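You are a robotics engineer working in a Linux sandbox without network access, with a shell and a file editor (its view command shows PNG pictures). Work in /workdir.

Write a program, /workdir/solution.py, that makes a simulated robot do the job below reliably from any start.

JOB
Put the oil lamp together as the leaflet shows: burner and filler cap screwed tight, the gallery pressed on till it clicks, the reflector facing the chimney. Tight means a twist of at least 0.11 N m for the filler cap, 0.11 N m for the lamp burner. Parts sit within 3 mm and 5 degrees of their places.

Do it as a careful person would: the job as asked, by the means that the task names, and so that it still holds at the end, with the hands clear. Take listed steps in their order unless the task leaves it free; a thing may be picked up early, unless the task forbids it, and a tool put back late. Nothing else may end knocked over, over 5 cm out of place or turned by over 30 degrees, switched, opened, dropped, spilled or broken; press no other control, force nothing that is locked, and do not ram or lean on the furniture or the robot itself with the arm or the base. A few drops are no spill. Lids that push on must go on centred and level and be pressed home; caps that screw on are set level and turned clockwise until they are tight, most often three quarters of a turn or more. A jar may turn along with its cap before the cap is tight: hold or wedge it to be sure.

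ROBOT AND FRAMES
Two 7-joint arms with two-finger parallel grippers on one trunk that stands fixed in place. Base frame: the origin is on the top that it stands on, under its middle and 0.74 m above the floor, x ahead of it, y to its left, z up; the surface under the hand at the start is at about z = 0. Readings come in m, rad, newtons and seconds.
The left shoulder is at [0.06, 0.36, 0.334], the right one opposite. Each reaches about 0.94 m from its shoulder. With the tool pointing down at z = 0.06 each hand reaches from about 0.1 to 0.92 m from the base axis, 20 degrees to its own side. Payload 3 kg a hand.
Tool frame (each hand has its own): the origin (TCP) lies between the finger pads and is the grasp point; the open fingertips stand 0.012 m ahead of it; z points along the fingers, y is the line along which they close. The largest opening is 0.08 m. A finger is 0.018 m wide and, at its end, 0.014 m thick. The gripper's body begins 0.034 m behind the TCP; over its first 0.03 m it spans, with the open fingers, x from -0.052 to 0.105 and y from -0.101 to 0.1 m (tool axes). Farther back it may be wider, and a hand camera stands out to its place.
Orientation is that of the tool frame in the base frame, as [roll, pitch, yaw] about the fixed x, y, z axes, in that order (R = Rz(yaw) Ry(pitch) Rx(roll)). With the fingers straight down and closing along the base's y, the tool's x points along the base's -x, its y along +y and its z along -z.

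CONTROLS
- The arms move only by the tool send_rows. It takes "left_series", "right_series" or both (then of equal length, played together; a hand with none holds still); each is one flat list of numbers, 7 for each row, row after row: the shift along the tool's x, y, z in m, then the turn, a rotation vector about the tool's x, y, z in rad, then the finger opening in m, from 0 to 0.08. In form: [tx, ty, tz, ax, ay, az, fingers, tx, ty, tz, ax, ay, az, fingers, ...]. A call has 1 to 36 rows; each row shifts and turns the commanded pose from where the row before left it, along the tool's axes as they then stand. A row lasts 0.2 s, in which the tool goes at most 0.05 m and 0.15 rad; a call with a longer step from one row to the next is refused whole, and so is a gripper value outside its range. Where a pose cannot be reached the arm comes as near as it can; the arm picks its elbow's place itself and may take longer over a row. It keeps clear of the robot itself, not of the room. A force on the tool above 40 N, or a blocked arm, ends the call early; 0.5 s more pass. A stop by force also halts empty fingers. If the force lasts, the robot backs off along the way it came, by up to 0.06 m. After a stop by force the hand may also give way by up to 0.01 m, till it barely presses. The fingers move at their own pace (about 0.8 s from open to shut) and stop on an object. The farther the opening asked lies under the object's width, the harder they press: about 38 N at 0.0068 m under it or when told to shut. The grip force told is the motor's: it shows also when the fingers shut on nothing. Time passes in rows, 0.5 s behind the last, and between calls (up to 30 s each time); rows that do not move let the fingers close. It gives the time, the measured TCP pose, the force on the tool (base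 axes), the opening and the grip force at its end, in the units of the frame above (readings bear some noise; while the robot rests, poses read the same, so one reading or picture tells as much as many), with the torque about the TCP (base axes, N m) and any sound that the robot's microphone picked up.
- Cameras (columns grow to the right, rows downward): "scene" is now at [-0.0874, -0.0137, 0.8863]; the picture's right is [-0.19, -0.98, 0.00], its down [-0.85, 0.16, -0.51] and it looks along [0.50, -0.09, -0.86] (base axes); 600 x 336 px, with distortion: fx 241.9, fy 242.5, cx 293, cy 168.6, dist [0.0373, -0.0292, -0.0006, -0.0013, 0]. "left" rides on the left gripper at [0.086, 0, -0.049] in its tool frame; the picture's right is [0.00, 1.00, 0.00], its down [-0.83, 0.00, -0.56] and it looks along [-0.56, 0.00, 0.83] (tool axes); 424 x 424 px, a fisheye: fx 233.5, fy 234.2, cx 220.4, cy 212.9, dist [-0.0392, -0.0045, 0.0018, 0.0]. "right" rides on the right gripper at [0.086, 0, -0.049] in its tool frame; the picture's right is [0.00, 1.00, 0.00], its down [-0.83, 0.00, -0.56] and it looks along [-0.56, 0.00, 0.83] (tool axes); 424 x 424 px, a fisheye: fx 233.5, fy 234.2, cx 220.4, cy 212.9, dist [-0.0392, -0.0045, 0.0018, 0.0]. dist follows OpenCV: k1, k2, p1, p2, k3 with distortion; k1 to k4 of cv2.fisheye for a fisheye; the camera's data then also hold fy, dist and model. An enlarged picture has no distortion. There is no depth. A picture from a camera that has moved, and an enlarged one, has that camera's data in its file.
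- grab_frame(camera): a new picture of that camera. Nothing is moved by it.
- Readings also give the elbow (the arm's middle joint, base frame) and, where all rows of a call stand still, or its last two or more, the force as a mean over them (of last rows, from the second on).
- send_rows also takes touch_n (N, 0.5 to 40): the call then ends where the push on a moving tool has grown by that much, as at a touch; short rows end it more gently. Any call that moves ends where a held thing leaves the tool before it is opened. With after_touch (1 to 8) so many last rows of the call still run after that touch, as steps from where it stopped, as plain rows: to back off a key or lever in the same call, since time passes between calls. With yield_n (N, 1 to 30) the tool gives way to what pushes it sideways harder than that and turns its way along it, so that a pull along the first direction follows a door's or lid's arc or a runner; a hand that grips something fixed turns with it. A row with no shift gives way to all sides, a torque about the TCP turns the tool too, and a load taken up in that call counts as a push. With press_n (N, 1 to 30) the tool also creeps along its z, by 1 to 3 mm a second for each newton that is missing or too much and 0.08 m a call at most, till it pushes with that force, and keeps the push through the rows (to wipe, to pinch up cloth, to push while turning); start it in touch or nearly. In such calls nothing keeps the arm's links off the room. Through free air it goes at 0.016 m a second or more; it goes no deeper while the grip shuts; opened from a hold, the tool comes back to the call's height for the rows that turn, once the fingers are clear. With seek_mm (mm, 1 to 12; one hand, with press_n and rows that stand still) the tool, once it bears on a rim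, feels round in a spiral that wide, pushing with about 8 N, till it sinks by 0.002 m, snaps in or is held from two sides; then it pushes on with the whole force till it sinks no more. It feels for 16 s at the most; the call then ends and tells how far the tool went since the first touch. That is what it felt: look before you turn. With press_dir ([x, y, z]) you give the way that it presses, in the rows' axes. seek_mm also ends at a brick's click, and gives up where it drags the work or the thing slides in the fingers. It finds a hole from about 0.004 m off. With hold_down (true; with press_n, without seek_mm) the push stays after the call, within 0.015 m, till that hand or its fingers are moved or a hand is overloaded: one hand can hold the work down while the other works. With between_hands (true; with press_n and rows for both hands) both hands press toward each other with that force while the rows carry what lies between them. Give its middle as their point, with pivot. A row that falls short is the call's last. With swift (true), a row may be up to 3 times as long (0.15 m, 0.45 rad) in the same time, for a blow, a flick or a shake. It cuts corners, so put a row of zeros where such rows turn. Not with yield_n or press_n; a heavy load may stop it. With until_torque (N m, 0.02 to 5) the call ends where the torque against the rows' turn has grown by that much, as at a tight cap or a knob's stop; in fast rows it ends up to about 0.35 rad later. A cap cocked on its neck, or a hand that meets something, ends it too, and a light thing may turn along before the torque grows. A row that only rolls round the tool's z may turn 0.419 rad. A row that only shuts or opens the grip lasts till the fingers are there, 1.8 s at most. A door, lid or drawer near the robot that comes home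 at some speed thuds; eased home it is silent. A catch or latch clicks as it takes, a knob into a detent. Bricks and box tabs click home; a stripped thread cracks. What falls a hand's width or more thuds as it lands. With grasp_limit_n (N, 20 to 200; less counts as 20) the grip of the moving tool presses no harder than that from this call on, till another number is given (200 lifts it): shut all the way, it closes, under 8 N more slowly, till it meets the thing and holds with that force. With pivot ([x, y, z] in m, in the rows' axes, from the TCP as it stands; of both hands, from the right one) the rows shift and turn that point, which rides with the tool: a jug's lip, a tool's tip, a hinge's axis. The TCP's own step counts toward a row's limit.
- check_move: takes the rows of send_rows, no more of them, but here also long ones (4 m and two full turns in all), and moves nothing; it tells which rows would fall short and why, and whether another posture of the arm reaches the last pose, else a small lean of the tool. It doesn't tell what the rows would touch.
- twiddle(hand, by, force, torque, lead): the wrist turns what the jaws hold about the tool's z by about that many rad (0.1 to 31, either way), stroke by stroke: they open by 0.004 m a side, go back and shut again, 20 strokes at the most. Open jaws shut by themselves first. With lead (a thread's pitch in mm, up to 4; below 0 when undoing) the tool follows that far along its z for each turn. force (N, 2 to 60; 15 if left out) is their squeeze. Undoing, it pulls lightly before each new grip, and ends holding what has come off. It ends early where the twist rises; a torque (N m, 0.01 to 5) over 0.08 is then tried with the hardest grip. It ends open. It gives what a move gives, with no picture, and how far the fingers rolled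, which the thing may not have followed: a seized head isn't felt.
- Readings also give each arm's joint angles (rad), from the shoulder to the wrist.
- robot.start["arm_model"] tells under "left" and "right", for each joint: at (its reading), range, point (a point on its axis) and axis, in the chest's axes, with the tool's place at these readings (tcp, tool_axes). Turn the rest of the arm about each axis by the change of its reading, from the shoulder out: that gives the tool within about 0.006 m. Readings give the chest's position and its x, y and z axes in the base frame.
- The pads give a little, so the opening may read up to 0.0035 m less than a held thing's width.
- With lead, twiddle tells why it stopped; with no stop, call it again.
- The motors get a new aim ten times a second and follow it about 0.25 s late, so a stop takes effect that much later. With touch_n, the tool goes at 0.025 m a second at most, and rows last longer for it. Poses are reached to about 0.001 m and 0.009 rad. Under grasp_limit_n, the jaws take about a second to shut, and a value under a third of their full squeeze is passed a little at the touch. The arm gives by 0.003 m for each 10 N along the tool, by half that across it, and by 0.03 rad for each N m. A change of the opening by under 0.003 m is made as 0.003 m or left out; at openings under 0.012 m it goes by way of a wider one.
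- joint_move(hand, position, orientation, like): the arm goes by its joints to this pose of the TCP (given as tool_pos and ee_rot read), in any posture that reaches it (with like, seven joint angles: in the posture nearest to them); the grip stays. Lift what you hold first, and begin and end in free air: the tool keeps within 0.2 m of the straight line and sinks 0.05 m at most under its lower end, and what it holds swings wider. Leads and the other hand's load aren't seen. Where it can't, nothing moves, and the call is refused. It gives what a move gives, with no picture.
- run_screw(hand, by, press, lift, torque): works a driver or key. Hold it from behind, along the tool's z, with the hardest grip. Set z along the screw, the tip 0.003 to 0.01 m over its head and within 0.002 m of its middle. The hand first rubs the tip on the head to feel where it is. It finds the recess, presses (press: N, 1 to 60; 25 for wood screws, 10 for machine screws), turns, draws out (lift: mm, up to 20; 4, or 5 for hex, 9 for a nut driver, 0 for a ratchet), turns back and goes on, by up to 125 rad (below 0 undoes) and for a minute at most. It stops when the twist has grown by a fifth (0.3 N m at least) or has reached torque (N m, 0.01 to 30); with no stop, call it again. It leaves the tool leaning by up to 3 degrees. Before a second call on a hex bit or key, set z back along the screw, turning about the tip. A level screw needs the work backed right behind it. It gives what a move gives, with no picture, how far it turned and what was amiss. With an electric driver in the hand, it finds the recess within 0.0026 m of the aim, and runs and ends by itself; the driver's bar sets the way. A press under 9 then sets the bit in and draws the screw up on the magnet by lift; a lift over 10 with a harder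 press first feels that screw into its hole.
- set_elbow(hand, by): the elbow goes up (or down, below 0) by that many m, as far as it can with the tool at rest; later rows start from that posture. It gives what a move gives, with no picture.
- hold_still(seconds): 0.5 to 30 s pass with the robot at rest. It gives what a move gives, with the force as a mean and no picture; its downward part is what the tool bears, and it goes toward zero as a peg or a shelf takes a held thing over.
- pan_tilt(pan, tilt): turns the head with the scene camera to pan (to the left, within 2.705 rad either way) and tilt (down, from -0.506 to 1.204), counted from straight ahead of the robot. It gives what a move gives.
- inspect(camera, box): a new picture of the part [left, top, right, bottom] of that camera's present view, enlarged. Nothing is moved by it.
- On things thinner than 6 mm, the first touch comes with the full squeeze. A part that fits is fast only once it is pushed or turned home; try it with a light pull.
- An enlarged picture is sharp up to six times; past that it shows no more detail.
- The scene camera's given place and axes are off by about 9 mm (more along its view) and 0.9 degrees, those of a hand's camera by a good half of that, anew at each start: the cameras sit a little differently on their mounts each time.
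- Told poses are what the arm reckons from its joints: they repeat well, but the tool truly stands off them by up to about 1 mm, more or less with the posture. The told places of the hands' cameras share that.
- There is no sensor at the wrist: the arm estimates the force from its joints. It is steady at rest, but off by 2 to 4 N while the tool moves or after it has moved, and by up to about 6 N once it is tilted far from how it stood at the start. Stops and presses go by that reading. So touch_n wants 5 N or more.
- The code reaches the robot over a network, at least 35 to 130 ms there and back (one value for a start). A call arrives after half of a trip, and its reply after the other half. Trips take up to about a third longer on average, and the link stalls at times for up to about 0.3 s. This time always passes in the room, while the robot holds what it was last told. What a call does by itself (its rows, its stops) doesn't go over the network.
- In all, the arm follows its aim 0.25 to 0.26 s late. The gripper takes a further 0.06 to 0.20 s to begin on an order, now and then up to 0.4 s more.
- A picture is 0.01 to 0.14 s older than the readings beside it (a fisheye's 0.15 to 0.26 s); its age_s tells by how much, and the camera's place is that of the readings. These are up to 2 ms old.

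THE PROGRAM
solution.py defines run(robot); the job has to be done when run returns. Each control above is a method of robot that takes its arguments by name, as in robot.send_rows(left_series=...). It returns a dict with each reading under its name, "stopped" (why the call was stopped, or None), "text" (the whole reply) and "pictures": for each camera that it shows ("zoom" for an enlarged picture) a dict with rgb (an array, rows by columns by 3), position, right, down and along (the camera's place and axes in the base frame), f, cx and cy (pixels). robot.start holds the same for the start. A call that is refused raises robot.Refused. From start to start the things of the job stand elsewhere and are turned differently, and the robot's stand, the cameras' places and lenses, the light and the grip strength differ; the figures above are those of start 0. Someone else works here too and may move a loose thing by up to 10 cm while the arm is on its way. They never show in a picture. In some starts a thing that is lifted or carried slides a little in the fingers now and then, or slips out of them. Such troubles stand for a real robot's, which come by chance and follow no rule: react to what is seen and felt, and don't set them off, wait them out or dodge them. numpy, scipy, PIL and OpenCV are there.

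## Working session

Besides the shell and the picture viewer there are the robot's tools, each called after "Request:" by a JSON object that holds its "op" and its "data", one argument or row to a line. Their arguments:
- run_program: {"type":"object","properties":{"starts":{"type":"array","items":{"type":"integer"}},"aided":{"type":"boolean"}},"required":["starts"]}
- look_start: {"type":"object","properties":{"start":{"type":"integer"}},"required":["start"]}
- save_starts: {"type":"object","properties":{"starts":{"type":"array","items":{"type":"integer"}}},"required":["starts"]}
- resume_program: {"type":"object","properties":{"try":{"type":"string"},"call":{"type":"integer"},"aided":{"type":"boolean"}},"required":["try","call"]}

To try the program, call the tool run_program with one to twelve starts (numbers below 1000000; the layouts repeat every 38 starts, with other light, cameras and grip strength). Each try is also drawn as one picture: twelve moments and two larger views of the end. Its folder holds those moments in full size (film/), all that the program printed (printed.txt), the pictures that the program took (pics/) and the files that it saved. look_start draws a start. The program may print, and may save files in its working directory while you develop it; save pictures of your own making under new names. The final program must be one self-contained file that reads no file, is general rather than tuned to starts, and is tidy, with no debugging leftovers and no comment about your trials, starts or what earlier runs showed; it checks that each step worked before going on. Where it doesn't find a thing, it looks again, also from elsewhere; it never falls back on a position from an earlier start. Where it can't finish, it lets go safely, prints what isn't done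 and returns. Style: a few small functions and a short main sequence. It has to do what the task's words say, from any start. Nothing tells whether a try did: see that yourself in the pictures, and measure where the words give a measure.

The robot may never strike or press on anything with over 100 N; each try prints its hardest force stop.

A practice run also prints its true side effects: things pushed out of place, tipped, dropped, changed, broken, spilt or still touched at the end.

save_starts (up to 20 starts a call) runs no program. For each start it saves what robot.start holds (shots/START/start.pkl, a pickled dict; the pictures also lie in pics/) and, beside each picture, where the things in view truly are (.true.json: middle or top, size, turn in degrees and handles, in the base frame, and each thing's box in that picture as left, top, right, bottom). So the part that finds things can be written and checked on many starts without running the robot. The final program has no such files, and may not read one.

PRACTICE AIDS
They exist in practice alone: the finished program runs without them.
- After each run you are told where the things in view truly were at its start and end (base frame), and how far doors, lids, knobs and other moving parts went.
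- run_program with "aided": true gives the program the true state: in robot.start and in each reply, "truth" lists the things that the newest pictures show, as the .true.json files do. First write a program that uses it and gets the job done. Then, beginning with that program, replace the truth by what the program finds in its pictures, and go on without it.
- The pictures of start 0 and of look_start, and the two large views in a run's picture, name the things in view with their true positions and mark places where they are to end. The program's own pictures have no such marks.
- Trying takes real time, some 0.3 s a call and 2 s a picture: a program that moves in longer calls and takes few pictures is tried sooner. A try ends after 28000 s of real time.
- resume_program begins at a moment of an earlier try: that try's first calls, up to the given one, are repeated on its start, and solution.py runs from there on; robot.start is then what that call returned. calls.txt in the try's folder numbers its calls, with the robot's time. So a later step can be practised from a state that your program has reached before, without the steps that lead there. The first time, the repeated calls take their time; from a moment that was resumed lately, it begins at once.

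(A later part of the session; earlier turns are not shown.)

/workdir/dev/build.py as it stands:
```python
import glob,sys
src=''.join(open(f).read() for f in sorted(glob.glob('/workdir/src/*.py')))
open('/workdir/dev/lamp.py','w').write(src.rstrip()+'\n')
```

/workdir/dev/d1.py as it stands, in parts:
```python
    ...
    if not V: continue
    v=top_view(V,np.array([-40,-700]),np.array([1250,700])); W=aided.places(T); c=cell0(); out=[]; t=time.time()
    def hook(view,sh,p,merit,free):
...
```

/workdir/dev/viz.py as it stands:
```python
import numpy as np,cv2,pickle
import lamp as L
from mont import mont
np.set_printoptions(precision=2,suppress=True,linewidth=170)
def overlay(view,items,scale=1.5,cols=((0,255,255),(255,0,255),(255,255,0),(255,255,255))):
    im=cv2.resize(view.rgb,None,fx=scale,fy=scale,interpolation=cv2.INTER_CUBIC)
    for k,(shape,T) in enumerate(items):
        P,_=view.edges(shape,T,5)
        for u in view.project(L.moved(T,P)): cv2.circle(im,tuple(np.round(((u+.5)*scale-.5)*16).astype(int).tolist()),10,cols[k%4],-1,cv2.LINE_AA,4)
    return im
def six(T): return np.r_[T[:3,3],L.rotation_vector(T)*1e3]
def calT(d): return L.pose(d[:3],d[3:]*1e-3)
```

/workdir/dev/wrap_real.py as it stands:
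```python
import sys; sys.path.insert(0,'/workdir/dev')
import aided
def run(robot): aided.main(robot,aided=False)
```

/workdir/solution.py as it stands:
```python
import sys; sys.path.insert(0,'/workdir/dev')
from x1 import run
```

```bash
cd /workdir/dev && sed -i "s#^runs=sorted(.*#runs=sorted(glob.glob('/workdir/runs/021*')+glob.glob('/workdir/runs/020*')+glob.glob('/workdir/runs/017*'))#; s#W=aided.places(T);#W=aided.places(T or __import__('truth').truth(int(r.split('start')[1])%38));#" d1.py && (python3 d1.py "range(0,20,2)" > /tmp/a.txt 2>&1 & python3 d1.py "range(1,20,2)" > /tmp/b.txt 2>&1; wait; cat /tmp/a.txt /tmp/b.txt | cut -c1-420)
```

```text
0 t38 [] leaf 34/0d 1.66 | font 13/1d 1.74 | rack 15/1d 1.89 | bloc 16/-0d 1.65 | refl 16/1d 0.57(0.14) | wick 14 0.90(0.06) | chim 16 1.69 | cap 16 1.85 | burn 13 1.77 | spre 13 1.69 | gall 17 1.71 | siev 10 1.40 16
2 t49 ['lamp leaflet'] leaf 813/22d 1.08 | leaf 626/-31d 1.07 | leaf 121/-2d 0.92 | font 26/-1d 1.78 | rack 31/0d 1.84 | bloc 31/-0d 1.76 | refl 32/-1d 0.51(0.31) | wick 33 0.88(0.19) | chim 25 1.57 | cap 28 1.83 | burn 37 1.82 | spre 33 1.71 | siev 28 1.81 | gall 31 1.72 23
4 t60 ['lamp leaflet'] leaf 65/-8d 1.12 | leaf 711/14d 1.11 | leaf 806/-34d 1.08 | font 24/1d 1.71 | rack 19/-0d 1.78 | bloc 24/0d 1.66 | refl 24/1d 0.66(0.17) | wick 19 0.89(0.08) | chim 24 1.55 | burn 17 1.79 | spre 19 1.66 | cap 15 1.30 | gall 19 1.81 | siev 23 1.52 16
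6 t64 [] leaf 53/-2d 1.62 | font 32/-0d 1.67 | bloc 34/-1d 1.71 | rack 37/-0d 1.71 | refl 34/-0d 0.55(0.19) | wick 36 0.84(0.08) | chim 25 1.39 | cap 36 1.85 | burn 35 1.74 | spre 35 1.62 | gall 30 1.78 | siev 34 1.64 41
8 100 ['filler sieve'] leaf 20/-1d 1.83 | font 17/-1d 1.73 | rack 18/-1d 1.83 | bloc 15/-1d 1.76 | refl 16/-0d 0.63(0.29) | wick 19 0.86(0.07) | chim 13 1.54 | cap 14 1.77 | burn 17 1.74 | spre 18 1.68 | gall 12 1.78 20
10 110 [] leaf 8/-1d 1.92 | font 6/-1d 1.74 | bloc 9/-0d 1.76 | rack ? 1.75 | refl 9/-0d 0.64(0.22) | wick 8 0.84(0.18) | chim 8 1.63 | burn 5 1.83 | cap 6 1.79 | spre 9 1.68 | siev 6 1.84 | gall 7 1.79 15
12 113 [] leaf 5/2d 1.67 | font 14/-1d 1.69 | rack 12/-0d 1.74 | bloc 16/-0d 1.70 | refl 15/-0d 0.58(0.29) | wick 11 0.85(0.08) | chim 16 1.51 | cap 12 1.87 | burn 12 1.79 | spre 12 1.73 | gall 16 1.79 | siev 22 1.05 18
14 t77 [] leaf 22/1d 1.92 | font 22/1d 1.71 | rack 25/0d 1.71 | bloc ? 1.64 | refl 20/1d 0.53(0.24) | wick 25 0.90(0.08) | chim 19 1.33 | cap 22 1.84 | burn 24 1.73 | spre 22 1.69 | gall 24 1.67 | siev 23 1.43 34
1 t48 [] leaf 12/-0d 1.86 | font 9/0d 1.78 | rack 7/0d 1.74 | bloc 9/0d 1.71 | refl 10/0d 0.58(0.29) | wick 6 0.88(0.10) | chim 8 1.40 | cap 7 1.80 | burn 5 1.76 | spre 7 1.64 | siev 7 1.80 | gall 9 1.78 15
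3 t55 [] leaf 66/0d 1.27 | font 15/-1d 1.72 | rack 20/-1d 1.73 | bloc 18/-0d 1.71 | refl 18/-1d 0.64(0.13) | wick 23 0.82(0.09) | chim 14 1.42 | cap 21 1.78 | burn 26 1.73 | spre 26 1.65 | gall 20 1.75 | siev 28 1.29 12
5 t62 ['filler sieve'] leaf 20/1d 1.95 | font 19/0d 1.70 | rack ? 1.83 | bloc 19/1d 1.72 | refl 18/1d 0.63(0.27) | wick 24 0.86(0.09) | chim 18 1.58 | cap 18 1.78 | burn 22 1.74 | spre 24 1.71 | gall 16 1.80 | siev 94L 0.87 12
7 t74 [] leaf 16/-1d 1.70 | font 16/1d 1.73 | rack 19/-1d 1.77 | bloc 17/0d 1.64 | refl 17/1d 0.58(0.20) | wick 19 0.88(0.04) | chim 15 1.58 | cap 22 1.88 | burn 20 1.77 | spre 16 1.69 | gall 16 1.80 | siev 21 1.47 19
9 102 [] leaf 13/-1d 1.79 | font 13/-0d 1.69 | rack 15/-1d 1.76 | bloc 11/-1d 1.70 | refl 12/-0d 0.55(0.14) | wick 16 0.87(0.06) | chim 13 1.37 | cap 12 1.84 | burn 17 1.77 | spre 15 1.73 | gall 13 1.81 | siev 15 1.58 16
13 t76 [] leaf 4/0d 1.76 | font 8/1d 1.74 | rack 9/1d 1.88 | bloc 6/0d 1.65 | refl 5/1d 0.65(0.26) | wick 10 0.89(0.05) | chim 6 1.70 | cap 6 1.83 | burn 9 1.77 | spre 8 1.71 | gall 6 1.70 | siev 13 1.41 17
15 t79 [] leaf 5/-0d 1.84 | font 6/-1d 1.78 | rack 4/-1d 1.79 | bloc 9/-1d 1.71 | refl 8/-0d 0.64(0.32) | wick 4 0.86(0.07) | chim 8 1.47 | cap 5 1.86 | spre 3 1.72 | burn 4 1.64 | siev 3 1.69 | gall 11 1.59 29
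17 t87 [] leaf 7/-0d 1.83 | font 14/-1d 1.79 | rack 11/-0d 1.87 | bloc 14/-1d 1.82 | refl 14/-1d 0.61(0.30) | wick 11 0.86(0.18) | chim 16 1.58 | cap 12 1.79 | burn 11 1.77 | spre 13 1.65 | siev 12 1.82 | gall 14 1.73 28
19 t99 [] leaf 28/-2d 1.70 | font 8/-2d 1.78 | bloc 2/-1d 1.71 | rack 12/-1d 1.68 | refl 3/-0d 0.59(0.21) | wick 14 0.87(0.08) | chim 1 1.46 | cap 21 1.88 | burn 16 1.79 | spre 9 1.73 | siev 9 1.88 | gall 6 1.78 23
```

```bash
cd /workdir/dev && python3 -c "
import d1; print(len(d1.runs),[r[-12:] for r in d1.runs])" && (python3 d1.py "range(20,len(runs),2)" > /tmp/a.txt 2>&1 & python3 d1.py "range(21,len(runs),2)" > /tmp/b.txt 2>&1; wait; cat /tmp/a.txt /tmp/b.txt | cut -c1-330); python3 d1.py "[2,4]" 1 >/dev/null
```

```text
28 ['/017_start38', '/017_start48', '/017_start49', '/017_start55', '/017_start60', '/017_start62', '/017_start64', '/017_start74', '020_start100', '020_start102', '020_start110', '020_start112', '020_start113', '/020_start76', '/020_start77', '/020_start79', '/020_start84', '/020_start87', '/020_start95', '/020_start99', '021_start114', '021_start117', '021_start125', '021_start133', '021_start136', '021_start138', '021_start140', '021_start151']
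20 114 [] leaf 9/-0d 1.90 | font 8/0d 1.69 | rack 10/0d 1.88 | bloc 10/-0d 1.62 | refl 11/1d 0.58(0.14) | wick 9 0.88(0.07) | chim 9 1.62 | cap 11 1.82 | burn 9 1.74 | spre 10 1.67 | gall 10 1.62 | siev 12 1.31 17
22 125 [] leaf 14/0d 1.89 | font 6/0d 1.79 | rack ? 1.84 | bloc 7/0d 1.82 | refl 7/0d 0.60(0.30) | wick 9 0.86(0.18) | chim 5 1.50 | cap 9 1.82 | burn 11 1.77 | spre 8 1.70 | siev 9 1.78 | gall 7 1.76 26
24 136 [] leaf 40/0d 1.69 | font 29/1d 1.73 | rack 27/-0d 1.80 | bloc 29/1d 1.71 | refl 28/1d 0.68(0.34) | wick 26 0.86(0.08) | chim 25 1.50 | burn 25 1.84 | spre 27 1.69 | cap 22 1.33 | gall 25 1.80 | siev 31 1.46 23
26 140 [] leaf 53/0d 1.80 | font 37/1d 1.64 | bloc 46/0d 1.68 | rack 41/1d 1.67 | refl 46/1d 0.53(0.16) | wick 40 0.86(0.07) | chim 36 1.43 | cap 44 1.87 | burn 36 1.76 | spre 38 1.69 | gall 38 1.76 | siev 36 1.62 29
21 117 [] leaf 9/2d 1.79 | font 11/1d 1.76 | rack 11/1d 1.76 | bloc 15/1d 1.71 | refl 15/0d 0.59(0.32) | wick 9 0.86(0.07) | chim 17 1.46 | cap 9 1.86 | spre ? 1.72 | burn 12 1.61 | siev 11 1.69 | gall 18 1.62 18
23 133 ['filler sieve'] leaf 14/1d 1.73 | font 4/0d 1.72 | rack 8/1d 1.70 | bloc 3/0d 1.66 | refl 4/-0d 0.56(0.15) | wick 11 0.84(0.07) | chim 3 1.39 | cap 12 1.79 | burn 4 1.76 | spre 6 1.69 | gall 2 1.80 15
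25 138 ['filler sieve'] leaf 17/0d 1.89 | font 16/-0d 1.72 | rack 17/-0d 1.85 | bloc 18/0d 1.72 | refl 18/0d 0.65(0.35) | wick 16 0.85(0.09) | chim 18 1.46 | cap 18 1.81 | burn 16 1.75 | spre 18 1.72 | gall 20 1.75 | siev ?L 0.89 27
27 151 [] leaf 12/2d 1.82 | font 3/1d 1.67 | rack 8/1d 1.74 | bloc 4/1d 1.70 | refl 5/2d 0.58(0.31) | wick 9 0.84(0.07) | chim 7 1.45 | cap 5 1.88 | burn 7 1.83 | spre 6 1.71 | gall 6 1.79 | siev 18 1.16 22
```

View /workdir/pics/a.png

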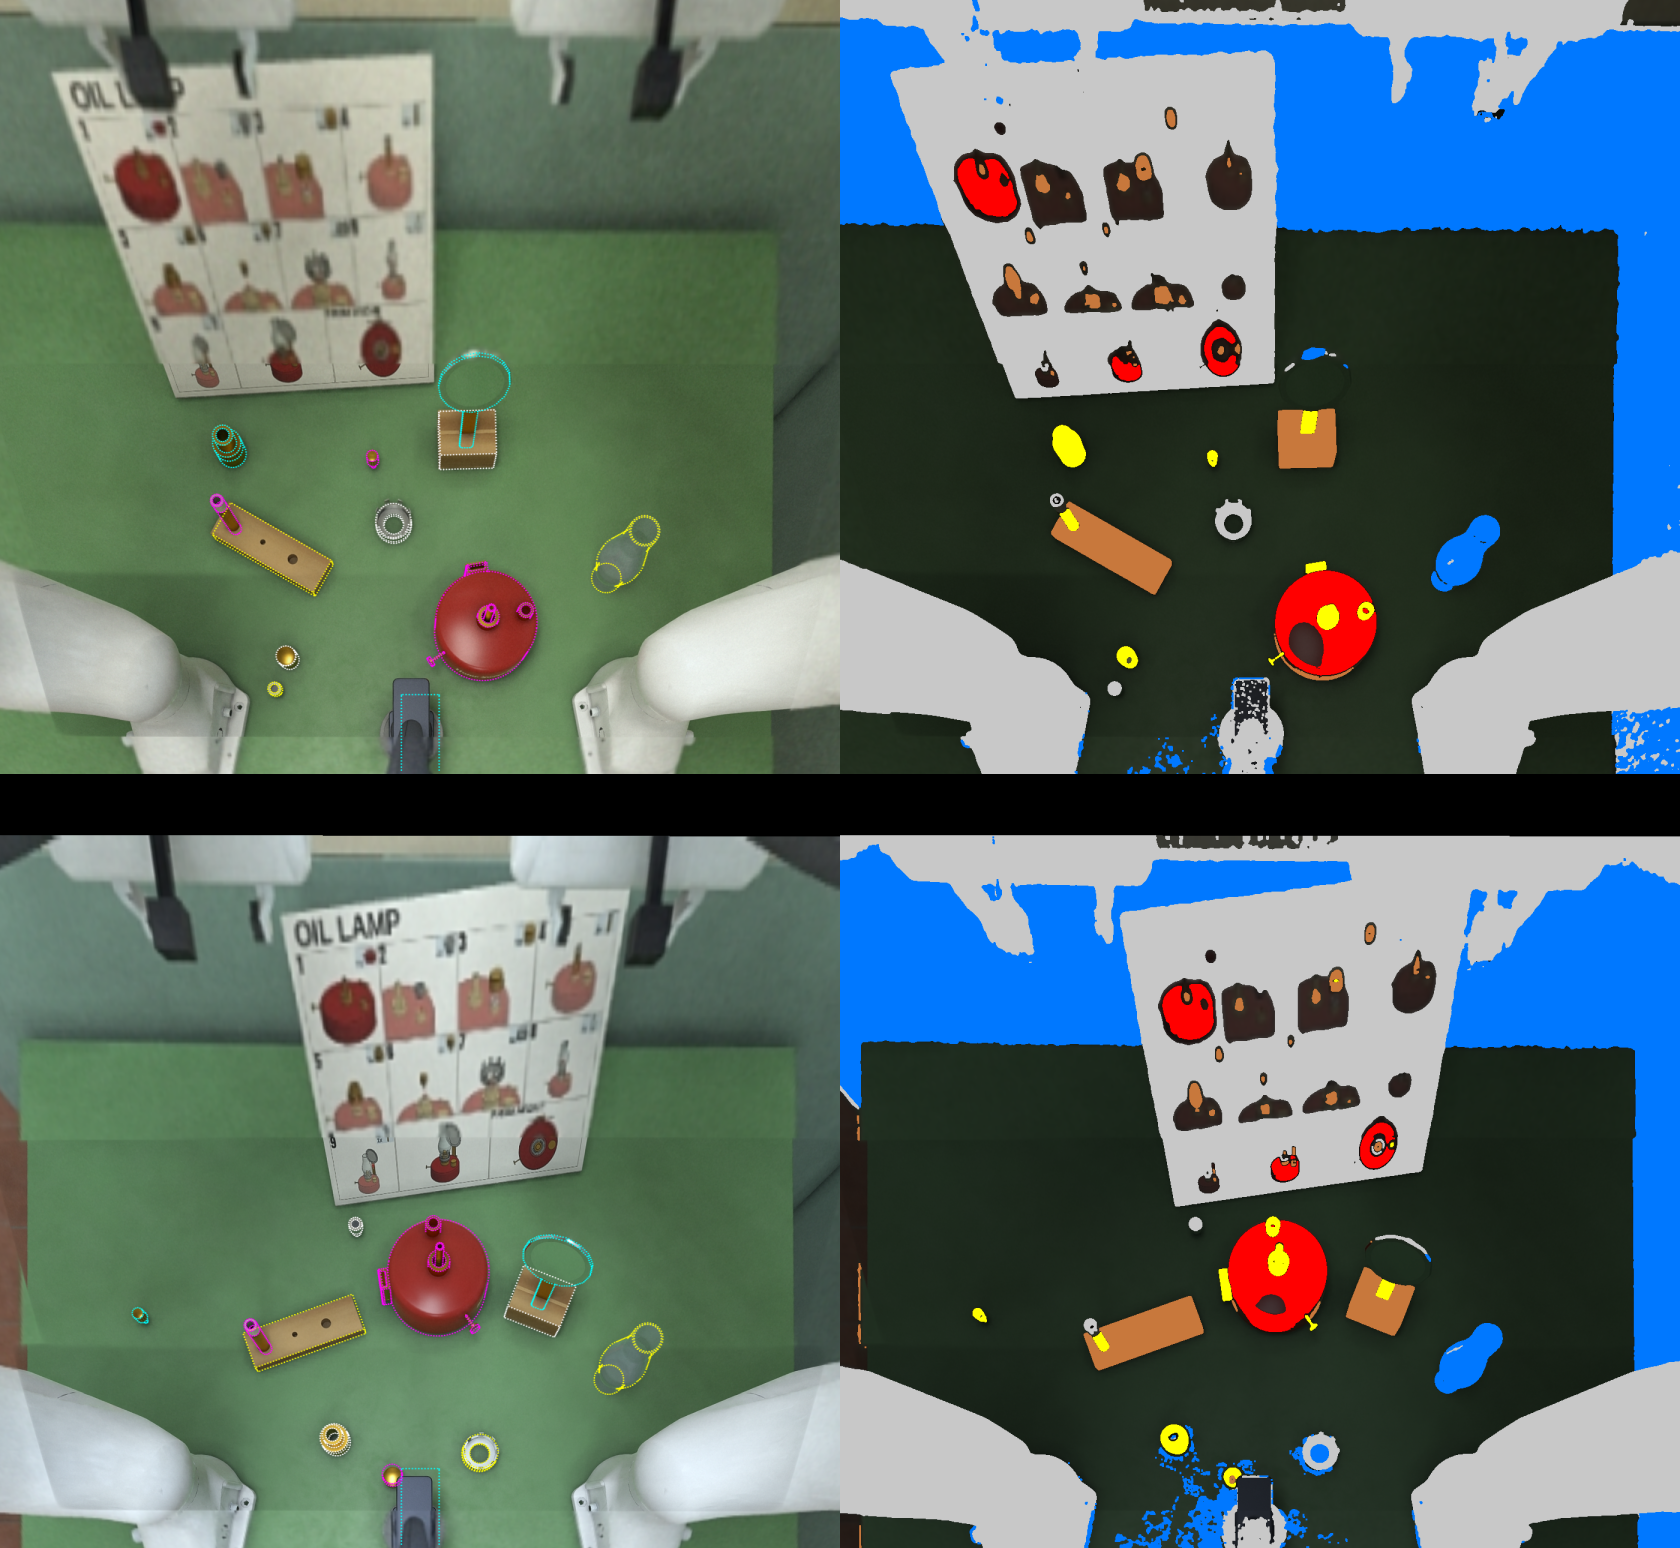

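```bash
cd /workdir && cp dev/wrap_real.py solution.py && python3 dev/build.py
```

```text
(no output)
```

Request:
{"op": "run_program", "data": {
  "starts": [163,178,189,174,152,171],
  "aided": true
}}

```text
start 163: the program ran to its end; ended at 815 s after 568 calls; force stops 0; side effects: none; picture: runs/024_start163/film.png
truly, at the start (base frame, m): oil lamp font middle [0.178, -0.105, 0.056], turned -80.0 degrees; filler sieve middle [0.076, 0.22, 0.011], turned 88.0 degrees; round wick middle [0.34, 0.286, 0.045], turned -120.0 degrees; flame spreader middle [0.444, 0.061, 0.014], turned -63.0 degrees; glass chimney middle [0.264, -0.32, 0.075], turned 17.0 degrees; lamp reflector middle [0.473, -0.089, 0.097], turned -88.0 degrees; filler cap middle [0.128, 0.201, 0.013], turned 178.0 degrees; lamp burner middle [0.464, 0.292, 0.022], turned 93.0 degrees; chimney gallery middle [0.348, 0.028, 0.013], turned -114.0 degrees; lamp leaflet middle [0.659, 0.178, 0.133], turned -86.0 degrees; slotted block middle [0.476, -0.089, 0.018], turned -88.0 degrees; lamp parts rack middle [0.305, 0.226, 0.008], turned -120.0 degrees
truly, at the end (base frame, m): oil lamp font middle [0.178, -0.106, 0.056], turned -80.0 degrees; round wick middle [0.173, -0.117, 0.071], turned -142.0 degrees; flame spreader middle [0.172, -0.116, 0.112], turned -99.0 degrees; glass chimney middle [0.173, -0.116, 0.169], turned -19.0 degrees; lamp reflector middle [0.254, -0.103, 0.111], turned -83.0 degrees; filler cap middle [0.182, -0.174, 0.079], turned -157.0 degrees; lamp burner middle [0.172, -0.116, 0.085], turned 78.0 degrees; chimney gallery middle [0.172, -0.116, 0.102], turned -135.0 degrees
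filler sieve: there is no clear way to grip it
filler sieve: there is no clear way to grip it
  REFUSED right [ 1.13  0.48  0.38  2.28  0.04  0.17 -0.69] [ 78.32 217.83  88.08]
  REFUSED right [ 1.13  0.48  0.38  2.28  0.04  0.17 -0.69] [ 78.32 217.83  88.08]
  REFUSED right [ 1.13  0.48  0.38  2.28  0.04  0.17 -0.69] [ 78.32 217.83  88.08]
filler sieve: the fingers missed it
filler sieve: there is no clear way to grip it
filler sieve: there is no clear way to grip it
filler sieve: there is no clear way to grip it
  REFUSED left [ 1.3  -0.47 -0.15  2.87 -2.15  0.3  -0.02] [193.07  -9.83 251.46]
real 2934 cpu 159 calls 568

start 178: the program ran to its end; ended at 854 s after 537 calls; force stops 0; side effects: none; picture: runs/024_start178/film.png
truly, at the start (base frame, m): oil lamp font middle [0.207, 0.157, 0.056], turned 156.0 degrees; filler sieve middle [0.198, 0.316, 0.011], turned 82.0 degrees; round wick middle [0.387, 0.413, 0.045], turned -68.0 degrees; flame spreader middle [0.305, 0.362, 0.014], turned 45.0 degrees; glass chimney middle [0.155, -0.186, 0.075], turned 38.0 degrees; lamp reflector middle [0.442, -0.123, 0.097], turned -73.0 degrees; filler cap middle [0.426, 0.084, 0.013], turned 148.0 degrees; lamp burner middle [0.255, 0.442, 0.022], turned 33.0 degrees; chimney gallery middle [0.175, -0.01, 0.013], turned -105.0 degrees; lamp parts rack middle [0.414, 0.348, 0.008], turned -68.0 degrees; lamp leaflet middle [0.611, 0.166, 0.133], turned -89.0 degrees; slotted block middle [0.445, -0.122, 0.018], turned -73.0 degrees
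truly, at the end (base frame, m): oil lamp font middle [0.207, 0.157, 0.056], turned 157.0 degrees; round wick middle [0.201, 0.167, 0.071], turned -108.0 degrees; flame spreader middle [0.2, 0.167, 0.112], turned 126.0 degrees; glass chimney middle [0.2, 0.167, 0.169], turned -90.0 degrees; lamp reflector middle [0.167, 0.092, 0.111], turned 157.0 degrees; filler cap middle [0.147, 0.19, 0.079], turned -130.0 degrees; lamp burner middle [0.2, 0.167, 0.085], turned -50.0 degrees; chimney gallery middle [0.2, 0.167, 0.102], turned -38.0 degrees
filler sieve: there is no clear way to grip it
  REFUSED right [ 0.88  0.44  0.28  1.8  -0.07  0.65 -0.74] [352.74 277.64 247.29]
real 3073 cpu 148 calls 537

start 189: the program ran to its end; ended at 729 s after 485 calls; force stops 0; side effects: none; picture: runs/024_start189/film.png
truly, at the start (base frame, m): oil lamp font middle [0.265, 0.033, 0.056], turned 58.0 degrees; filler sieve middle [0.269, 0.297, 0.009], turned -52.0 degrees; round wick middle [0.316, 0.347, 0.045], turned -82.0 degrees; flame spreader middle [0.406, 0.241, 0.014], turned -155.0 degrees; glass chimney middle [0.263, -0.274, 0.075], turned 36.0 degrees; lamp reflector middle [0.404, -0.254, 0.097], turned -86.0 degrees; filler cap middle [0.434, 0.164, 0.013], turned 153.0 degrees; lamp burner middle [0.157, 0.195, 0.022], turned 2.0 degrees; chimney gallery middle [0.169, -0.144, 0.013], turned 18.0 degrees; slotted block middle [0.408, -0.254, 0.018], turned -86.0 degrees; lamp leaflet middle [0.644, 0.072, 0.133], turned -83.0 degrees
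truly, at the end (base frame, m): oil lamp font middle [0.266, 0.032, 0.056], turned 57.0 degrees; round wick middle [0.278, 0.036, 0.071], turned 60.0 degrees; flame spreader middle [0.277, 0.037, 0.112], turned -97.0 degrees; glass chimney middle [0.276, 0.037, 0.169], turned -12.0 degrees; lamp reflector middle [0.207, 0.081, 0.111], turned 58.0 degrees; filler cap middle [0.309, 0.085, 0.079], turned -119.0 degrees; lamp burner middle [0.277, 0.037, 0.085], turned -89.0 degrees; chimney gallery middle [0.277, 0.037, 0.102], turned 15.0 degrees
  REFUSED left [ 0.08  0.14  0.43  2.41 -0.82  0.61 -1.87] [514.85 138.48 166.1 ]
  REFUSED left [-0.01 -0.    0.48  2.53 -1.42  0.14 -1.42] [484.41  81.25 213.13]
real 2509 cpu 135 calls 485

start 174: the program ran to its end; ended at 770 s after 478 calls; force stops 0; side effects: none; picture: runs/024_start174/film.png
truly, at the start (base frame, m): oil lamp font middle [0.402, -0.033, 0.056], turned 8.0 degrees; filler sieve middle [0.507, 0.096, 0.011], turned -170.0 degrees; round wick middle [0.308, 0.249, 0.045], turned -70.0 degrees; flame spreader middle [0.356, 0.45, 0.014], turned 31.0 degrees; glass chimney middle [0.259, -0.33, 0.075], turned 118.0 degrees; lamp reflector middle [0.377, -0.208, 0.097], turned -112.0 degrees; filler cap middle [0.09, 0.035, 0.013], turned -125.0 degrees; lamp burner middle [0.152, 0.131, 0.022], turned 170.0 degrees; chimney gallery middle [0.132, -0.11, 0.013], turned 44.0 degrees; lamp leaflet middle [0.675, -0.063, 0.133], turned -82.0 degrees; lamp parts rack middle [0.332, 0.183, 0.008], turned -70.0 degrees; slotted block middle [0.38, -0.209, 0.018], turned -112.0 degrees
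truly, at the end (base frame, m): oil lamp font middle [0.403, -0.034, 0.056], turned 8.0 degrees; filler sieve middle [0.47, -0.031, 0.076], turned -143.0 degrees; round wick middle [0.414, -0.04, 0.071], turned -67.0 degrees; flame spreader middle [0.413, -0.039, 0.112], turned -51.0 degrees; glass chimney middle [0.414, -0.04, 0.169], turned 156.0 degrees; lamp reflector middle [0.403, 0.043, 0.111], turned 8.0 degrees; filler cap middle [0.471, -0.031, 0.079], turned -106.0 degrees; lamp burner middle [0.413, -0.039, 0.085], turned 72.0 degrees; chimney gallery middle [0.413, -0.039, 0.102], turned -159.0 degrees
filler cap: there is no clear way to grip it
chimney: it is not where it was seen
real 2669 cpu 201 calls 478

start 152: the program ran to its end; ended at 711 s after 475 calls; force stops 0; side effects: none; picture: runs/024_start152/film.png
truly, at the start (base frame, m): oil lamp font middle [0.204, -0.143, 0.056], turned -4.0 degrees; filler sieve middle [0.33, 0.34, 0.011], turned -90.0 degrees; round wick middle [0.462, 0.148, 0.045], turned -91.0 degrees; flame spreader middle [0.298, 0.013, 0.014], turned -99.0 degrees; glass chimney middle [0.333, -0.447, 0.075], turned 83.0 degrees; lamp reflector middle [0.311, -0.307, 0.097], turned -85.0 degrees; filler cap middle [0.41, -0.093, 0.013], turned -134.0 degrees; lamp burner middle [0.35, 0.045, 0.022], turned -83.0 degrees; chimney gallery middle [0.435, -0.236, 0.013], turned 94.0 degrees; lamp leaflet middle [0.673, -0.159, 0.133], turned -92.0 degrees; slotted block middle [0.314, -0.306, 0.018], turned -85.0 degrees; lamp parts rack middle [0.461, 0.078, 0.008], turned -91.0 degrees
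truly, at the end (base frame, m): oil lamp font middle [0.204, -0.143, 0.056], turned -4.0 degrees; filler sieve middle [0.271, -0.155, 0.076], turned -34.0 degrees; round wick middle [0.213, -0.15, 0.071], turned -137.0 degrees; flame spreader middle [0.213, -0.151, 0.112], turned -88.0 degrees; glass chimney middle [0.213, -0.15, 0.169], turned 170.0 degrees; lamp reflector middle [0.219, -0.068, 0.111], turned -3.0 degrees; filler cap middle [0.271, -0.155, 0.079], turned -49.0 degrees; lamp burner middle [0.213, -0.151, 0.085], turned -48.0 degrees; chimney gallery middle [0.213, -0.151, 0.102], turned 88.0 degrees
real 2432 cpu 137 calls 475

start 171: the program ran to its end; ended at 825 s after 544 calls; force stops 0; side effects: none; picture: runs/024_start171/film.png
truly, at the start (base frame, m): oil lamp font middle [0.277, 0.099, 0.056], turned -100.0 degrees; filler sieve middle [0.092, 0.468, 0.011], turned 57.0 degrees; round wick middle [0.261, 0.451, 0.045], turned -86.0 degrees; flame spreader middle [0.414, 0.067, 0.014], turned -80.0 degrees; glass chimney middle [0.331, -0.21, 0.075], turned 30.0 degrees; lamp reflector middle [0.391, -0.075, 0.097], turned -126.0 degrees; filler cap middle [0.35, 0.49, 0.013], turned -66.0 degrees; lamp burner middle [0.103, 0.207, 0.022], turned -136.0 degrees; chimney gallery middle [0.156, -0.111, 0.013], turned -2.0 degrees; lamp leaflet middle [0.603, 0.173, 0.133], turned -95.0 degrees; slotted block middle [0.393, -0.077, 0.018], turned -126.0 degrees; lamp parts rack middle [0.266, 0.381, 0.008], turned -86.0 degrees
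truly, at the end (base frame, m): oil lamp font middle [0.275, 0.099, 0.056], turned -101.0 degrees; filler sieve middle [0.255, 0.035, 0.076], turned -118.0 degrees; round wick middle [0.267, 0.092, 0.071], turned -147.0 degrees; flame spreader middle [0.267, 0.091, 0.112], turned -121.0 degrees; glass chimney middle [0.266, 0.092, 0.169], turned 6.0 degrees; lamp reflector middle [0.348, 0.076, 0.111], turned -103.0 degrees; filler cap middle [0.255, 0.034, 0.079], turned 127.0 degrees; lamp burner middle [0.266, 0.091, 0.085], turned -57.0 degrees; chimney gallery middle [0.266, 0.091, 0.102], turned 95.0 degrees
real 3009 cpu 135 calls 544
```

```bash
cd /workdir; head -75 runs/024_start163/out.txt | cut -c1-175; echo; for s in 178 189 174 152 171 163; do tail -1 runs/024_start$s/out.txt; done
```

```text
  locate ['lamp leaflet', 'oil lamp font', 'slotted block', 'lamp reflector', 'lamp parts rack', 'round wick', 'glass chimney', 'lamp burner', 'chimney gallery', 'filler cap',
cal [ 0.36  2.46 17.86  2.37  4.38  2.77] [  173.7   -117.73     0.03     0.       0.   -1397.94] [0.79, 0.83, 0.81, 0.81]
cal [ 0.65  5.28  4.76  6.48  2.29 12.35] [  172.87  -116.74     0.       0.       0.   -1406.21] [0.81, 0.81, 0.85, 0.75]
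  @ 49
  impossible left 4.63 [-0.21  0.21 -0.96] [ 0.  0. 60.] [ 1.69  0.21 -0.61  2.85 -2.66 -0.46 -0.17]
  impossible left 7.21 [-0.  0. -1.] [ 0.  0. 60.] [ 0.27 -0.11  0.94  3.02 -2.69 -0.21 -0.54]
  impossible left 4.83 [-0.15  0.26 -0.96] [ 0.  0. 60.] [ 1.98  0.26 -0.8   2.83 -2.66 -0.48 -0.35]
  impossible right 1.05 [-0.15  0.26 -0.96] [ 0.  0. 60.] [ 1.14  0.48  0.37  2.27  0.04  0.18 -0.68]
  impossible left 7.39 [-0.  0. -1.] [ 0.  0. 60.] [ 0.27 -0.11  0.94  3.02 -2.69 -0.21 -0.28]
  impossible left 5.34 [-0.08  0.29 -0.96] [ 0.  0. 60.] [ 2.21  0.3  -0.94  2.82 -2.66 -0.5  -0.53]
  impossible left 7.89 [-0.  0. -1.] [ 0.  0. 60.] [ 0.27 -0.11  0.94  3.02 -2.69 -0.21 -0.02]
  impossible right 2.01 [-0.21  0.21 -0.96] [ 0.  0. 60.] [ 1.05  0.5   0.46  2.23  0.09  0.27 -1.  ]
filler sieve: there is no clear way to grip it
  locate ['filler sieve'] [ 75.62 221.91  -0.  ] 99.2
  found filler sieve [ 77.74 218.84  -0.  ] 1.0 1.85
  loose [ 77.65 218.7   -0.04   0.     0.     0.  ] [-0.09 -0.15] 0.91 T[76.0, 220.0, 11.0, 0.0]
  impossible left 4.53 [-0.21  0.21 -0.96] [ 0.  0. 60.] [ 1.69  0.22 -0.61  2.84 -2.66 -0.46 -0.18]
  impossible right 0.77 [-0.15  0.26 -0.96] [ 0.  0. 60.] [ 1.13  0.48  0.38  2.28  0.04  0.17 -0.69]
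  impossible left 4.91 [-0.15  0.26 -0.96] [ 0.  0. 60.] [ 1.97  0.26 -0.8   2.82 -2.66 -0.49 -0.36]
  impossible right 1.31 [-0.21  0.21 -0.96] [ 0.  0. 60.] [ 1.04  0.5   0.46  2.24  0.09  0.26 -1.01]
  impossible left 4.96 [-0.4   0.4  -0.83] [ 25.95 -25.95  53.65] [-0.86  1.24  1.37  2.94 -1.12  1.43  1.13]
  impossible left 6.56 [-0.4   0.4  -0.83] [ 0.  0. 60.] [-1.03  1.53  1.3   3.03 -1.27  1.71  1.24]
filler sieve: there is no clear way to grip it
  locate ['filler sieve'] [ 77.65 218.7   -0.  ] 118.4
  found filler sieve [ 78.19 218.82  -0.01] 1.0 1.85
  loose [ 77.88 218.6   -0.04   0.     0.     0.  ] [-0.31 -0.22] 0.89 T[76.0, 220.0, 11.0, 0.0]
  impossible left 4.53 [-0.21  0.21 -0.96] [ 0.  0. 60.] [ 1.69  0.22 -0.61  2.84 -2.66 -0.46 -0.18]
filler sieve right cost 0.76 tilt 0.3 [ 0.  0. 60.] [ 1.13  0.48  0.38  2.28  0.04  0.17 -0.69] 137.5
  REFUSED right [ 1.13  0.48  0.38  2.28  0.04  0.17 -0.69] [ 78.32 217.83  88.08]
  REFUSED right [ 1.13  0.48  0.38  2.28  0.04  0.17 -0.69] [ 78.32 217.83  88.08]
  REFUSED right [ 1.13  0.48  0.38  2.28  0.04  0.17 -0.69] [ 78.32 217.83  88.08]
  loose [ 76.22 219.16  -0.23   0.     0.     0.  ] [-1.66  0.56] 0.71 T[76.0, 220.0, 11.0, 0.0]
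  grip 44.0
filler sieve: the fingers missed it
  impossible left 4.53 [-0.21  0.21 -0.96] [ 0.  0. 60.] [ 1.69  0.21 -0.6   2.84 -2.66 -0.46 -0.17]
  impossible left 4.87 [-0.15  0.26 -0.96] [ 0.  0. 60.] [ 1.97  0.26 -0.8   2.82 -2.66 -0.49 -0.35]
  impossible left 5.75 [-0.08  0.29 -0.96] [ 0.  0. 60.] [ 2.2   0.3  -0.93  2.81 -2.66 -0.5  -0.53]
  impossible left 5.13 [-0.4   0.4  -0.83] [ 25.95 -25.95  53.65] [-0.86  1.25  1.37  2.94 -1.12  1.43  1.14]
  impossible right 4.81 [-0.15  0.26 -0.96] [ 0.  0. 60.] [ 1.13  0.48  0.38  2.28  0.04  0.17 -0.68]
  impossible right 5.06 [-0.21  0.21 -0.96] [ 0.  0. 60.] [ 1.04  0.5   0.46  2.24  0.09  0.26 -1.  ]
  impossible left 8.04 [-0.4   0.4  -0.83] [ 0.  0. 60.] [-1.07  1.67  1.25  3.02 -1.33  1.84  1.27]
filler sieve: there is no clear way to grip it
  locate ['filler sieve'] [ 76.22 219.16  -0.  ] 163.6
  found filler sieve [ 77.85 218.86  -0.01] 1.0 1.84
  loose [ 77.57 218.66  -0.05   0.     0.     0.  ] [-0.29 -0.2 ] 0.91 T[76.0, 220.0, 11.0, 0.0]
  impossible left 4.53 [-0.21  0.21 -0.96] [ 0.  0. 60.] [ 1.69  0.22 -0.61  2.84 -2.66 -0.46 -0.18]
  impossible left 4.9 [-0.15  0.26 -0.96] [ 0.  0. 60.] [ 1.97  0.26 -0.8   2.82 -2.66 -0.49 -0.36]
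  impossible left 4.96 [-0.4   0.4  -0.83] [ 25.95 -25.95  53.65] [-0.86  1.24  1.37  2.94 -1.12  1.43  1.13]
  impossible left 6.56 [-0.4   0.4  -0.83] [ 0.  0. 60.] [-1.03  1.53  1.3   3.03 -1.27  1.71  1.24]
  impossible right 4.77 [-0.15  0.26 -0.96] [ 0.  0. 60.] [ 1.13  0.48  0.38  2.28  0.04  0.17 -0.69]
  impossible right 4.83 [-0.21  0.21 -0.96] [ 0.  0. 60.] [ 1.04  0.5   0.46  2.24  0.09  0.26 -1.01]
filler sieve: there is no clear way to grip it
  locate ['filler sieve'] [ 77.57 218.66  -0.  ] 182.7
  found filler sieve [ 77.86 218.95  -0.01] 1.0 1.83
  loose [ 77.54 218.73  -0.05   0.     0.     0.  ] [-0.32 -0.22] 0.9 T[76.0, 220.0, 11.0, 0.0]
  impossible left 4.53 [-0.21  0.21 -0.96] [ 0.  0. 60.] [ 1.69  0.22 -0.61  2.84 -2.66 -0.46 -0.18]
  impossible left 4.9 [-0.15  0.26 -0.96] [ 0.  0. 60.] [ 1.97  0.26 -0.8   2.82 -2.66 -0.49 -0.36]
  impossible left 4.97 [-0.4   0.4  -0.83] [ 25.95 -25.95  53.65] [-0.86  1.24  1.37  2.94 -1.12  1.43  1.13]
  impossible left 6.58 [-0.4   0.4  -0.83] [ 0.  0. 60.] [-1.03  1.54  1.3   3.03 -1.27  1.71  1.24]
  impossible right 4.77 [-0.15  0.26 -0.96] [ 0.  0. 60.] [ 1.13  0.48  0.38  2.28  0.04  0.17 -0.69]
  impossible right 4.84 [-0.21  0.21 -0.96] [ 0.  0. 60.] [ 1.04  0.5   0.46  2.24  0.09  0.26 -1.01]
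filler sieve: there is no clear way to grip it
  locate ['filler sieve'] [ 77.54 218.73  -0.  ] 201.2
  found filler sieve [ 77.89 218.9   -0.  ] 1.0 1.84
  loose [ 77.5  218.58  -0.05   0.     0.     0.  ] [-0.39 -0.32] 0.9 T[76.0, 220.0, 11.0, 0.0]
filler sieve left cost 4.53 tilt 0.3 [ 0.  0. 60.] [ 1.69  0.22 -0.61  2.84 -2.66 -0.46 -0.18] 208.4
  loose [ 77.83 217.04  -0.2    0.     0.     0.  ] [ 0.32 -1.54] 0.64 T[76.0, 220.0, 11.0, 0.0]
  grip 20.0
  REFUSED left [ 1.3  -0.47 -0.15  2.87 -2.15  0.3  -0.02] [193.07  -9.83 251.46]
  held 1 ([-0.9, 0.4, -0.3, 0.2], 0.18) ([-1.1, 0.5, 4.4, -1.4], 0.88) ([-1.1, 0.5, 4.4, -3.3], 0.88)
  mouth 40 [ 1.32  0.36 -0.1   0.    0.    4.3 ] 0.8 490
  held 0 ([-0.0, 0.0, 0.0, -0.7], 0.87) ([-0.0, 0.0, 0.0, -0.7], 0.87) ([-0.0, 0.0, 0.0, -1.6], 0.87)
  @ 172
  over [ 0.03 -0.25 17.13]
  in 176 [-0.26 -0.62  1.99] [-1.2 -1.4  0.6] True

The lamp is put together.
The lamp is put together.
The lamp is put together.
The lamp is put together.
The lamp is put together.
The lamp is put together.
```

View /workdir/runs/024_start163/film.png

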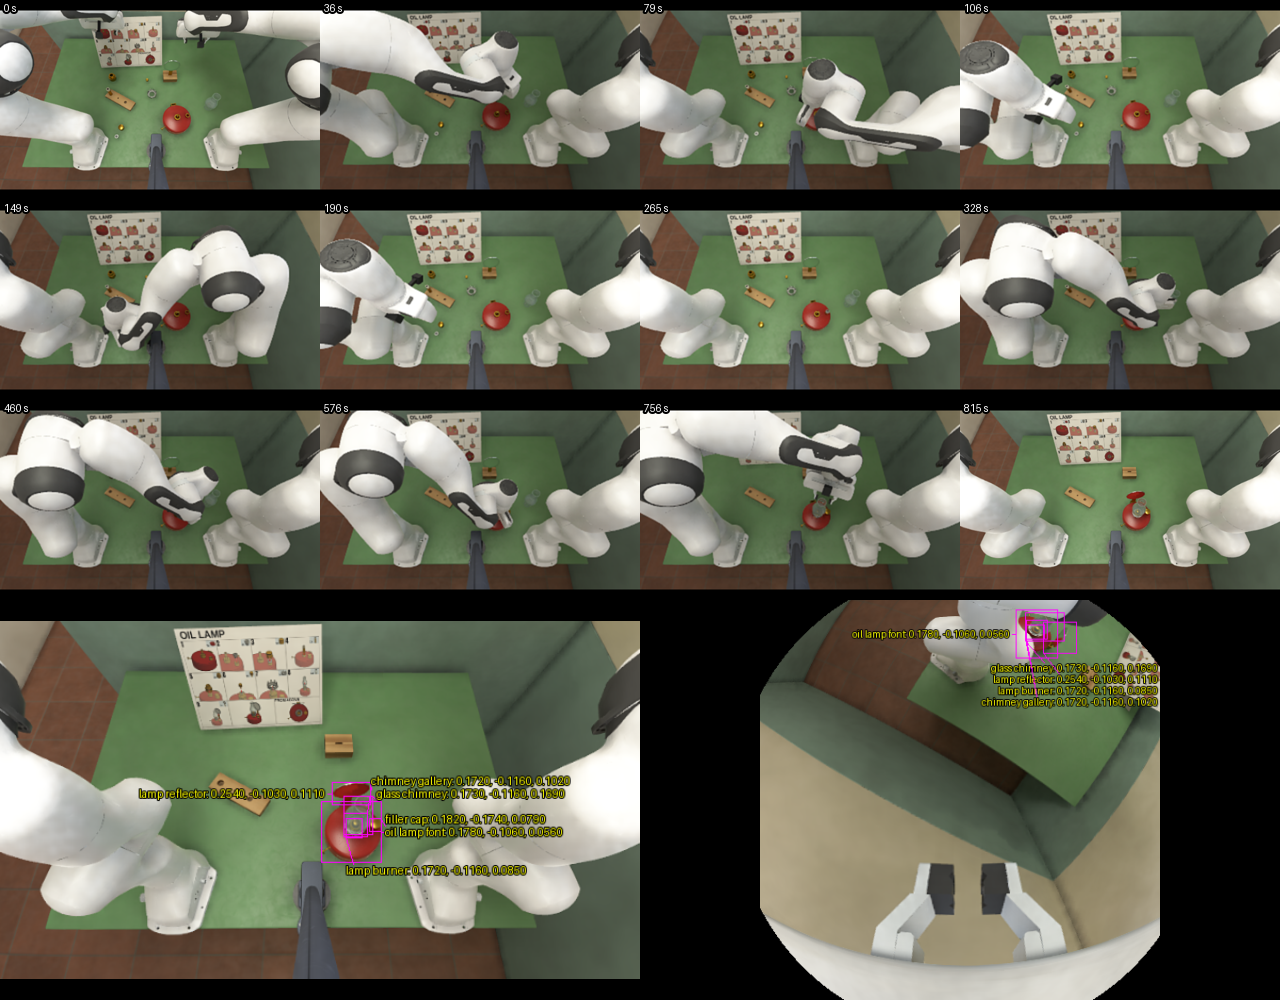

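```bash
cd /workdir && sed -n 4,32p runs/024_start178/out.txt | cut -c1-165; echo; grep -n -A14 -B10 "filler cap: there" runs/024_start174/out.txt | cut -c1-165; echo; sed -n 2,24p runs/024_start189/out.txt | cut -c1-165
```

```text
cal [-1.54  1.55  9.06 -4.38 -3.47  3.62] [ 200.34  167.23    0.02    0.      0.   2727.95] [0.85, 0.82, 0.86, 0.8]
  @ 49
  impossible left 2.27 [-0.62 -0.36 -0.7 ] [40.38 23.31 45.29] [ 1.15  0.2  -1.19  2.88  0.56  1.05 -0.08]
  impossible left 3.35 [-0.62 -0.36 -0.7 ] [ 0.  0. 60.] [ 1.78  0.6  -1.57  2.97  0.94  1.36 -0.31]
  impossible left 3.53 [-0.58 -0.58 -0.58] [ 0.  0. 60.] [ 0.2   0.01 -0.4   2.99  0.54  1.07  0.08]
  impossible left 2.59 [-0.58 -0.58 -0.58] [37.39 37.39 37.81] [ 0.2   0.21 -0.47  2.83  0.54  1.1  -0.02]
  impossible left 6.06 [-0.15  0.26 -0.96] [ 0.  0. 60.] [ 0.1   0.21  0.61  2.85  2.64 -0.46 -2.98]
  impossible left 6.41 [-0.26 -0.15 -0.96] [ 0.  0. 60.] [-1.13  0.46  1.35  2.87  2.57 -0.46 -1.81]
filler sieve: there is no clear way to grip it
  locate ['filler sieve'] [195.46 315.48  -0.  ] 114.9
  found filler sieve [197.85 317.07  -0.01] 1.0 1.85
  loose [197.95 316.57  -0.04   0.     0.     0.  ] [ 0.1 -0.5] 0.87 T[198.0, 316.0, 11.0, 0.0]
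filler sieve left cost 2.31 tilt 0.8 [40. 23. 45.] [ 0.77  0.11 -0.86  2.89  0.44  1.    0.01] 121.1
  loose [197.36 316.45  -0.1    0.     0.     0.  ] [-0.59 -0.12] 0.86 T[198.0, 316.0, 11.0, 0.0]
  grip 20.4
  held 0 ([0.2, -0.1, 0.3, 0.3], 0.92) ([-2.2, -0.1, 1.6, -0.7], 0.9) ([-2.2, -0.1, 2.2, -62.8], 0.95)
  mouth 40 [ 0.79  0.4   0.08  0.    0.   -3.67] 0.94 175
  mouth 130 [ 1.44  0.31 -0.06  0.    0.   -0.13] 0.84 175
  held 0 ([-0.3, -0.0, 0.2, 0.2], 0.92) ([-2.5, -0.1, 1.5, -0.4], 0.9) ([-2.4, -0.1, 1.9, -63.4], 0.96)
  @ 86
  over [ 0.07 -0.2  16.62]
  in 90 [ 0.07 -0.2  -1.  ] [-3.9  0.6  2.8] False
  mouth 40 [-0.56  0.18 -0.32  0.    0.   -2.84] 0.93 186
  mouth 130 [-0.32  0.38 -0.04  0.    0.    1.47] 0.69 286
  held 0 ([-0.0, -0.0, -0.0, -0.2], 0.89) ([-0.0, -0.0, -0.0, -0.2], 0.89) ([-0.2, -0.0, 0.4, -36.5], 0.89)
  down [ 0.04  0.05 -0.94]
  @ 96
  mouth 25 [ 0.12 -0.53  0.03  0.    0.   -6.02] 0.94 205
  mouth 130 [ 0.48 -0.38 -0.06  0.    0.    0.64] 0.85 173

14-  over [ 0.29 -0.29 17.13]
15-  in 76 [0.73 0.68 1.83] [-0.3  1.8 -0.7] True
16-  mouth 40 [-0.5  -0.03  0.18  0.    0.    2.74] 0.76 307
17-  held 0 ([-0.2, 0.0, 0.1, -0.6], 0.86) ([-0.3, 0.0, 0.2, -1.0], 0.87) ([-0.4, 0.0, 0.3, -4.1], 0.86)
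18-  down [1.32 0.76 1.43]
19-  @ 81
20-  mouth 25 [ 0.6   0.29  0.37  0.    0.   -9.81] 0.83 299
21-  mouth 130 [ 0.42 -0.03 -0.17  0.    0.   -3.84] 0.8 293
22-  fitted [ 0.   -0.02 -2.16  0.62 -0.02  0.  ] 0.79 T[470.0, -30.0, 76.0, 65.0]
23-  @ 84
24:filler cap: there is no clear way to grip it
25-  locate ['filler cap'] [85.99 26.1   0.  ] 130.7
26-    route 183 [0, np.int32(36), np.int32(1)] 4.3 [36.  6.]
27-  found filler cap [90.6  37.07 -0.01] 1.0 1.77
28-  loose [90.6  36.43 -0.03  0.    0.    0.  ] [ 0.01 -0.64] 0.9 T[90.0, 35.0, 13.0, 0.0]
29-filler cap right cost 1.55 tilt 0.8 [ 0.  0. 60.] [0.94 0.39 0.34 2.32 0.44 1.11 0.43] 139.7
30-    route 107 [0, np.int32(44), np.int32(1)] 5.6 [ 5. 16.]
31-  loose [88.95 35.34 -0.06  0.    0.    0.  ] [-1.65 -1.09] 0.88 T[90.0, 35.0, 13.0, 0.0]
32-  grip 31.2
33-  held 0 ([-0.4, 0.5, 0.1, -0.0], 0.8) ([-0.6, 0.5, 0.2, 0.1], 0.84) ([-2.2, 0.7, 1.4, -76.0], 0.85)
34-  mouth 40 [-0.48 -1.06  0.08  0.    0.   -0.37] 0.87 176
35-  mouth 130 [-0.29 -1.59 -0.02  0.    0.    1.31] 0.81 194
36-  held 0 ([-1.0, 0.3, 0.4, 1.4], 0.86) ([-1.2, 0.3, 0.5, 0.4], 0.86) ([-1.4, 0.3, 1.0, -45.6], 0.9)
37-  @ 113
38-  over [ 0.34 -0.87 25.43]

  found filler sieve [272.28 302.51  -0.  ] 1.0 1.1
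cal [-1.45  3.43  5.32  4.65  8.15  9.6 ] [ 276.52   37.23    0.01    0.      0.   1002.36] [0.88, 0.86, 0.88, 0.79]
cal [ 2.41  4.75 11.01 -6.14 -5.19  0.28] [ 276.54   37.72    0.02    0.      0.   1004.56] [0.85, 0.83, 0.82, 0.83]
  @ 49
filler sieve left cost 5.45 tilt 0.3 [ 0.  0. 60.] [-0.19 -0.14  0.39  2.99 -2.7   0.02 -0.24] 96.3
  loose [272.28 297.67  -0.01   0.     0.     0.  ] [9.5  1.27] 0.25 T[269.0, 297.0, 9.0, -6.0]
  other [-0.93  0.16  0.32] 0.42 0.57
filler sieve left cost 4.54 tilt 0.15 [ 0.  0. 60.] [-0.53 -0.02  0.51  2.98 -2.39 -0.06 -0.94] 107.1
  loose [  280.13   294.64     6.03 -1750.2    152.8   2432.12] [0.05 0.15] 0.61 T[269.0, 297.0, 9.0, -6.0]
  grip 20.4
  REFUSED left [ 0.08  0.14  0.43  2.41 -0.82  0.61 -1.87] [514.85 138.48 166.1 ]
  REFUSED left [-0.01 -0.    0.48  2.53 -1.42  0.14 -1.42] [484.41  81.25 213.13]
  held 1 ([0.1, 0.1, 0.2, 0.5], 0.7) ([-0.8, 0.1, 1.3, 0.8], 0.79) ([-1.1, 0.1, 1.7, 16.4], 0.8)
  mouth 40 [-0.52 -0.18  0.35  0.    0.   -1.06] 0.74 364
  held 0 ([0.0, 0.0, -0.0, 0.9], 0.77) ([0.0, 0.0, -0.0, 0.9], 0.77) ([-0.3, 0.0, 0.4, 17.5], 0.79)
  @ 88
  over [ 0.18 -0.73 17.19]
  in 92 [ 0.18 -0.73 -1.  ] [-1.5  1.5  8.3] False
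  mouth 40 [ 0.43 -1.28  0.03  0.    0.   -0.48] 0.54 184
  mouth 130 [ 0.69 -1.06 -0.11  0.    0.    1.27] 0.65 109
  held 0 ([0.4, 0.0, 0.1, -0.1], 0.85) ([0.8, 0.0, -0.1, -0.0], 0.83) ([0.4, 0.0, 0.7, 102.6], 0.82)
  down [-1.09 -0.51  0.09]
  @ 98
```

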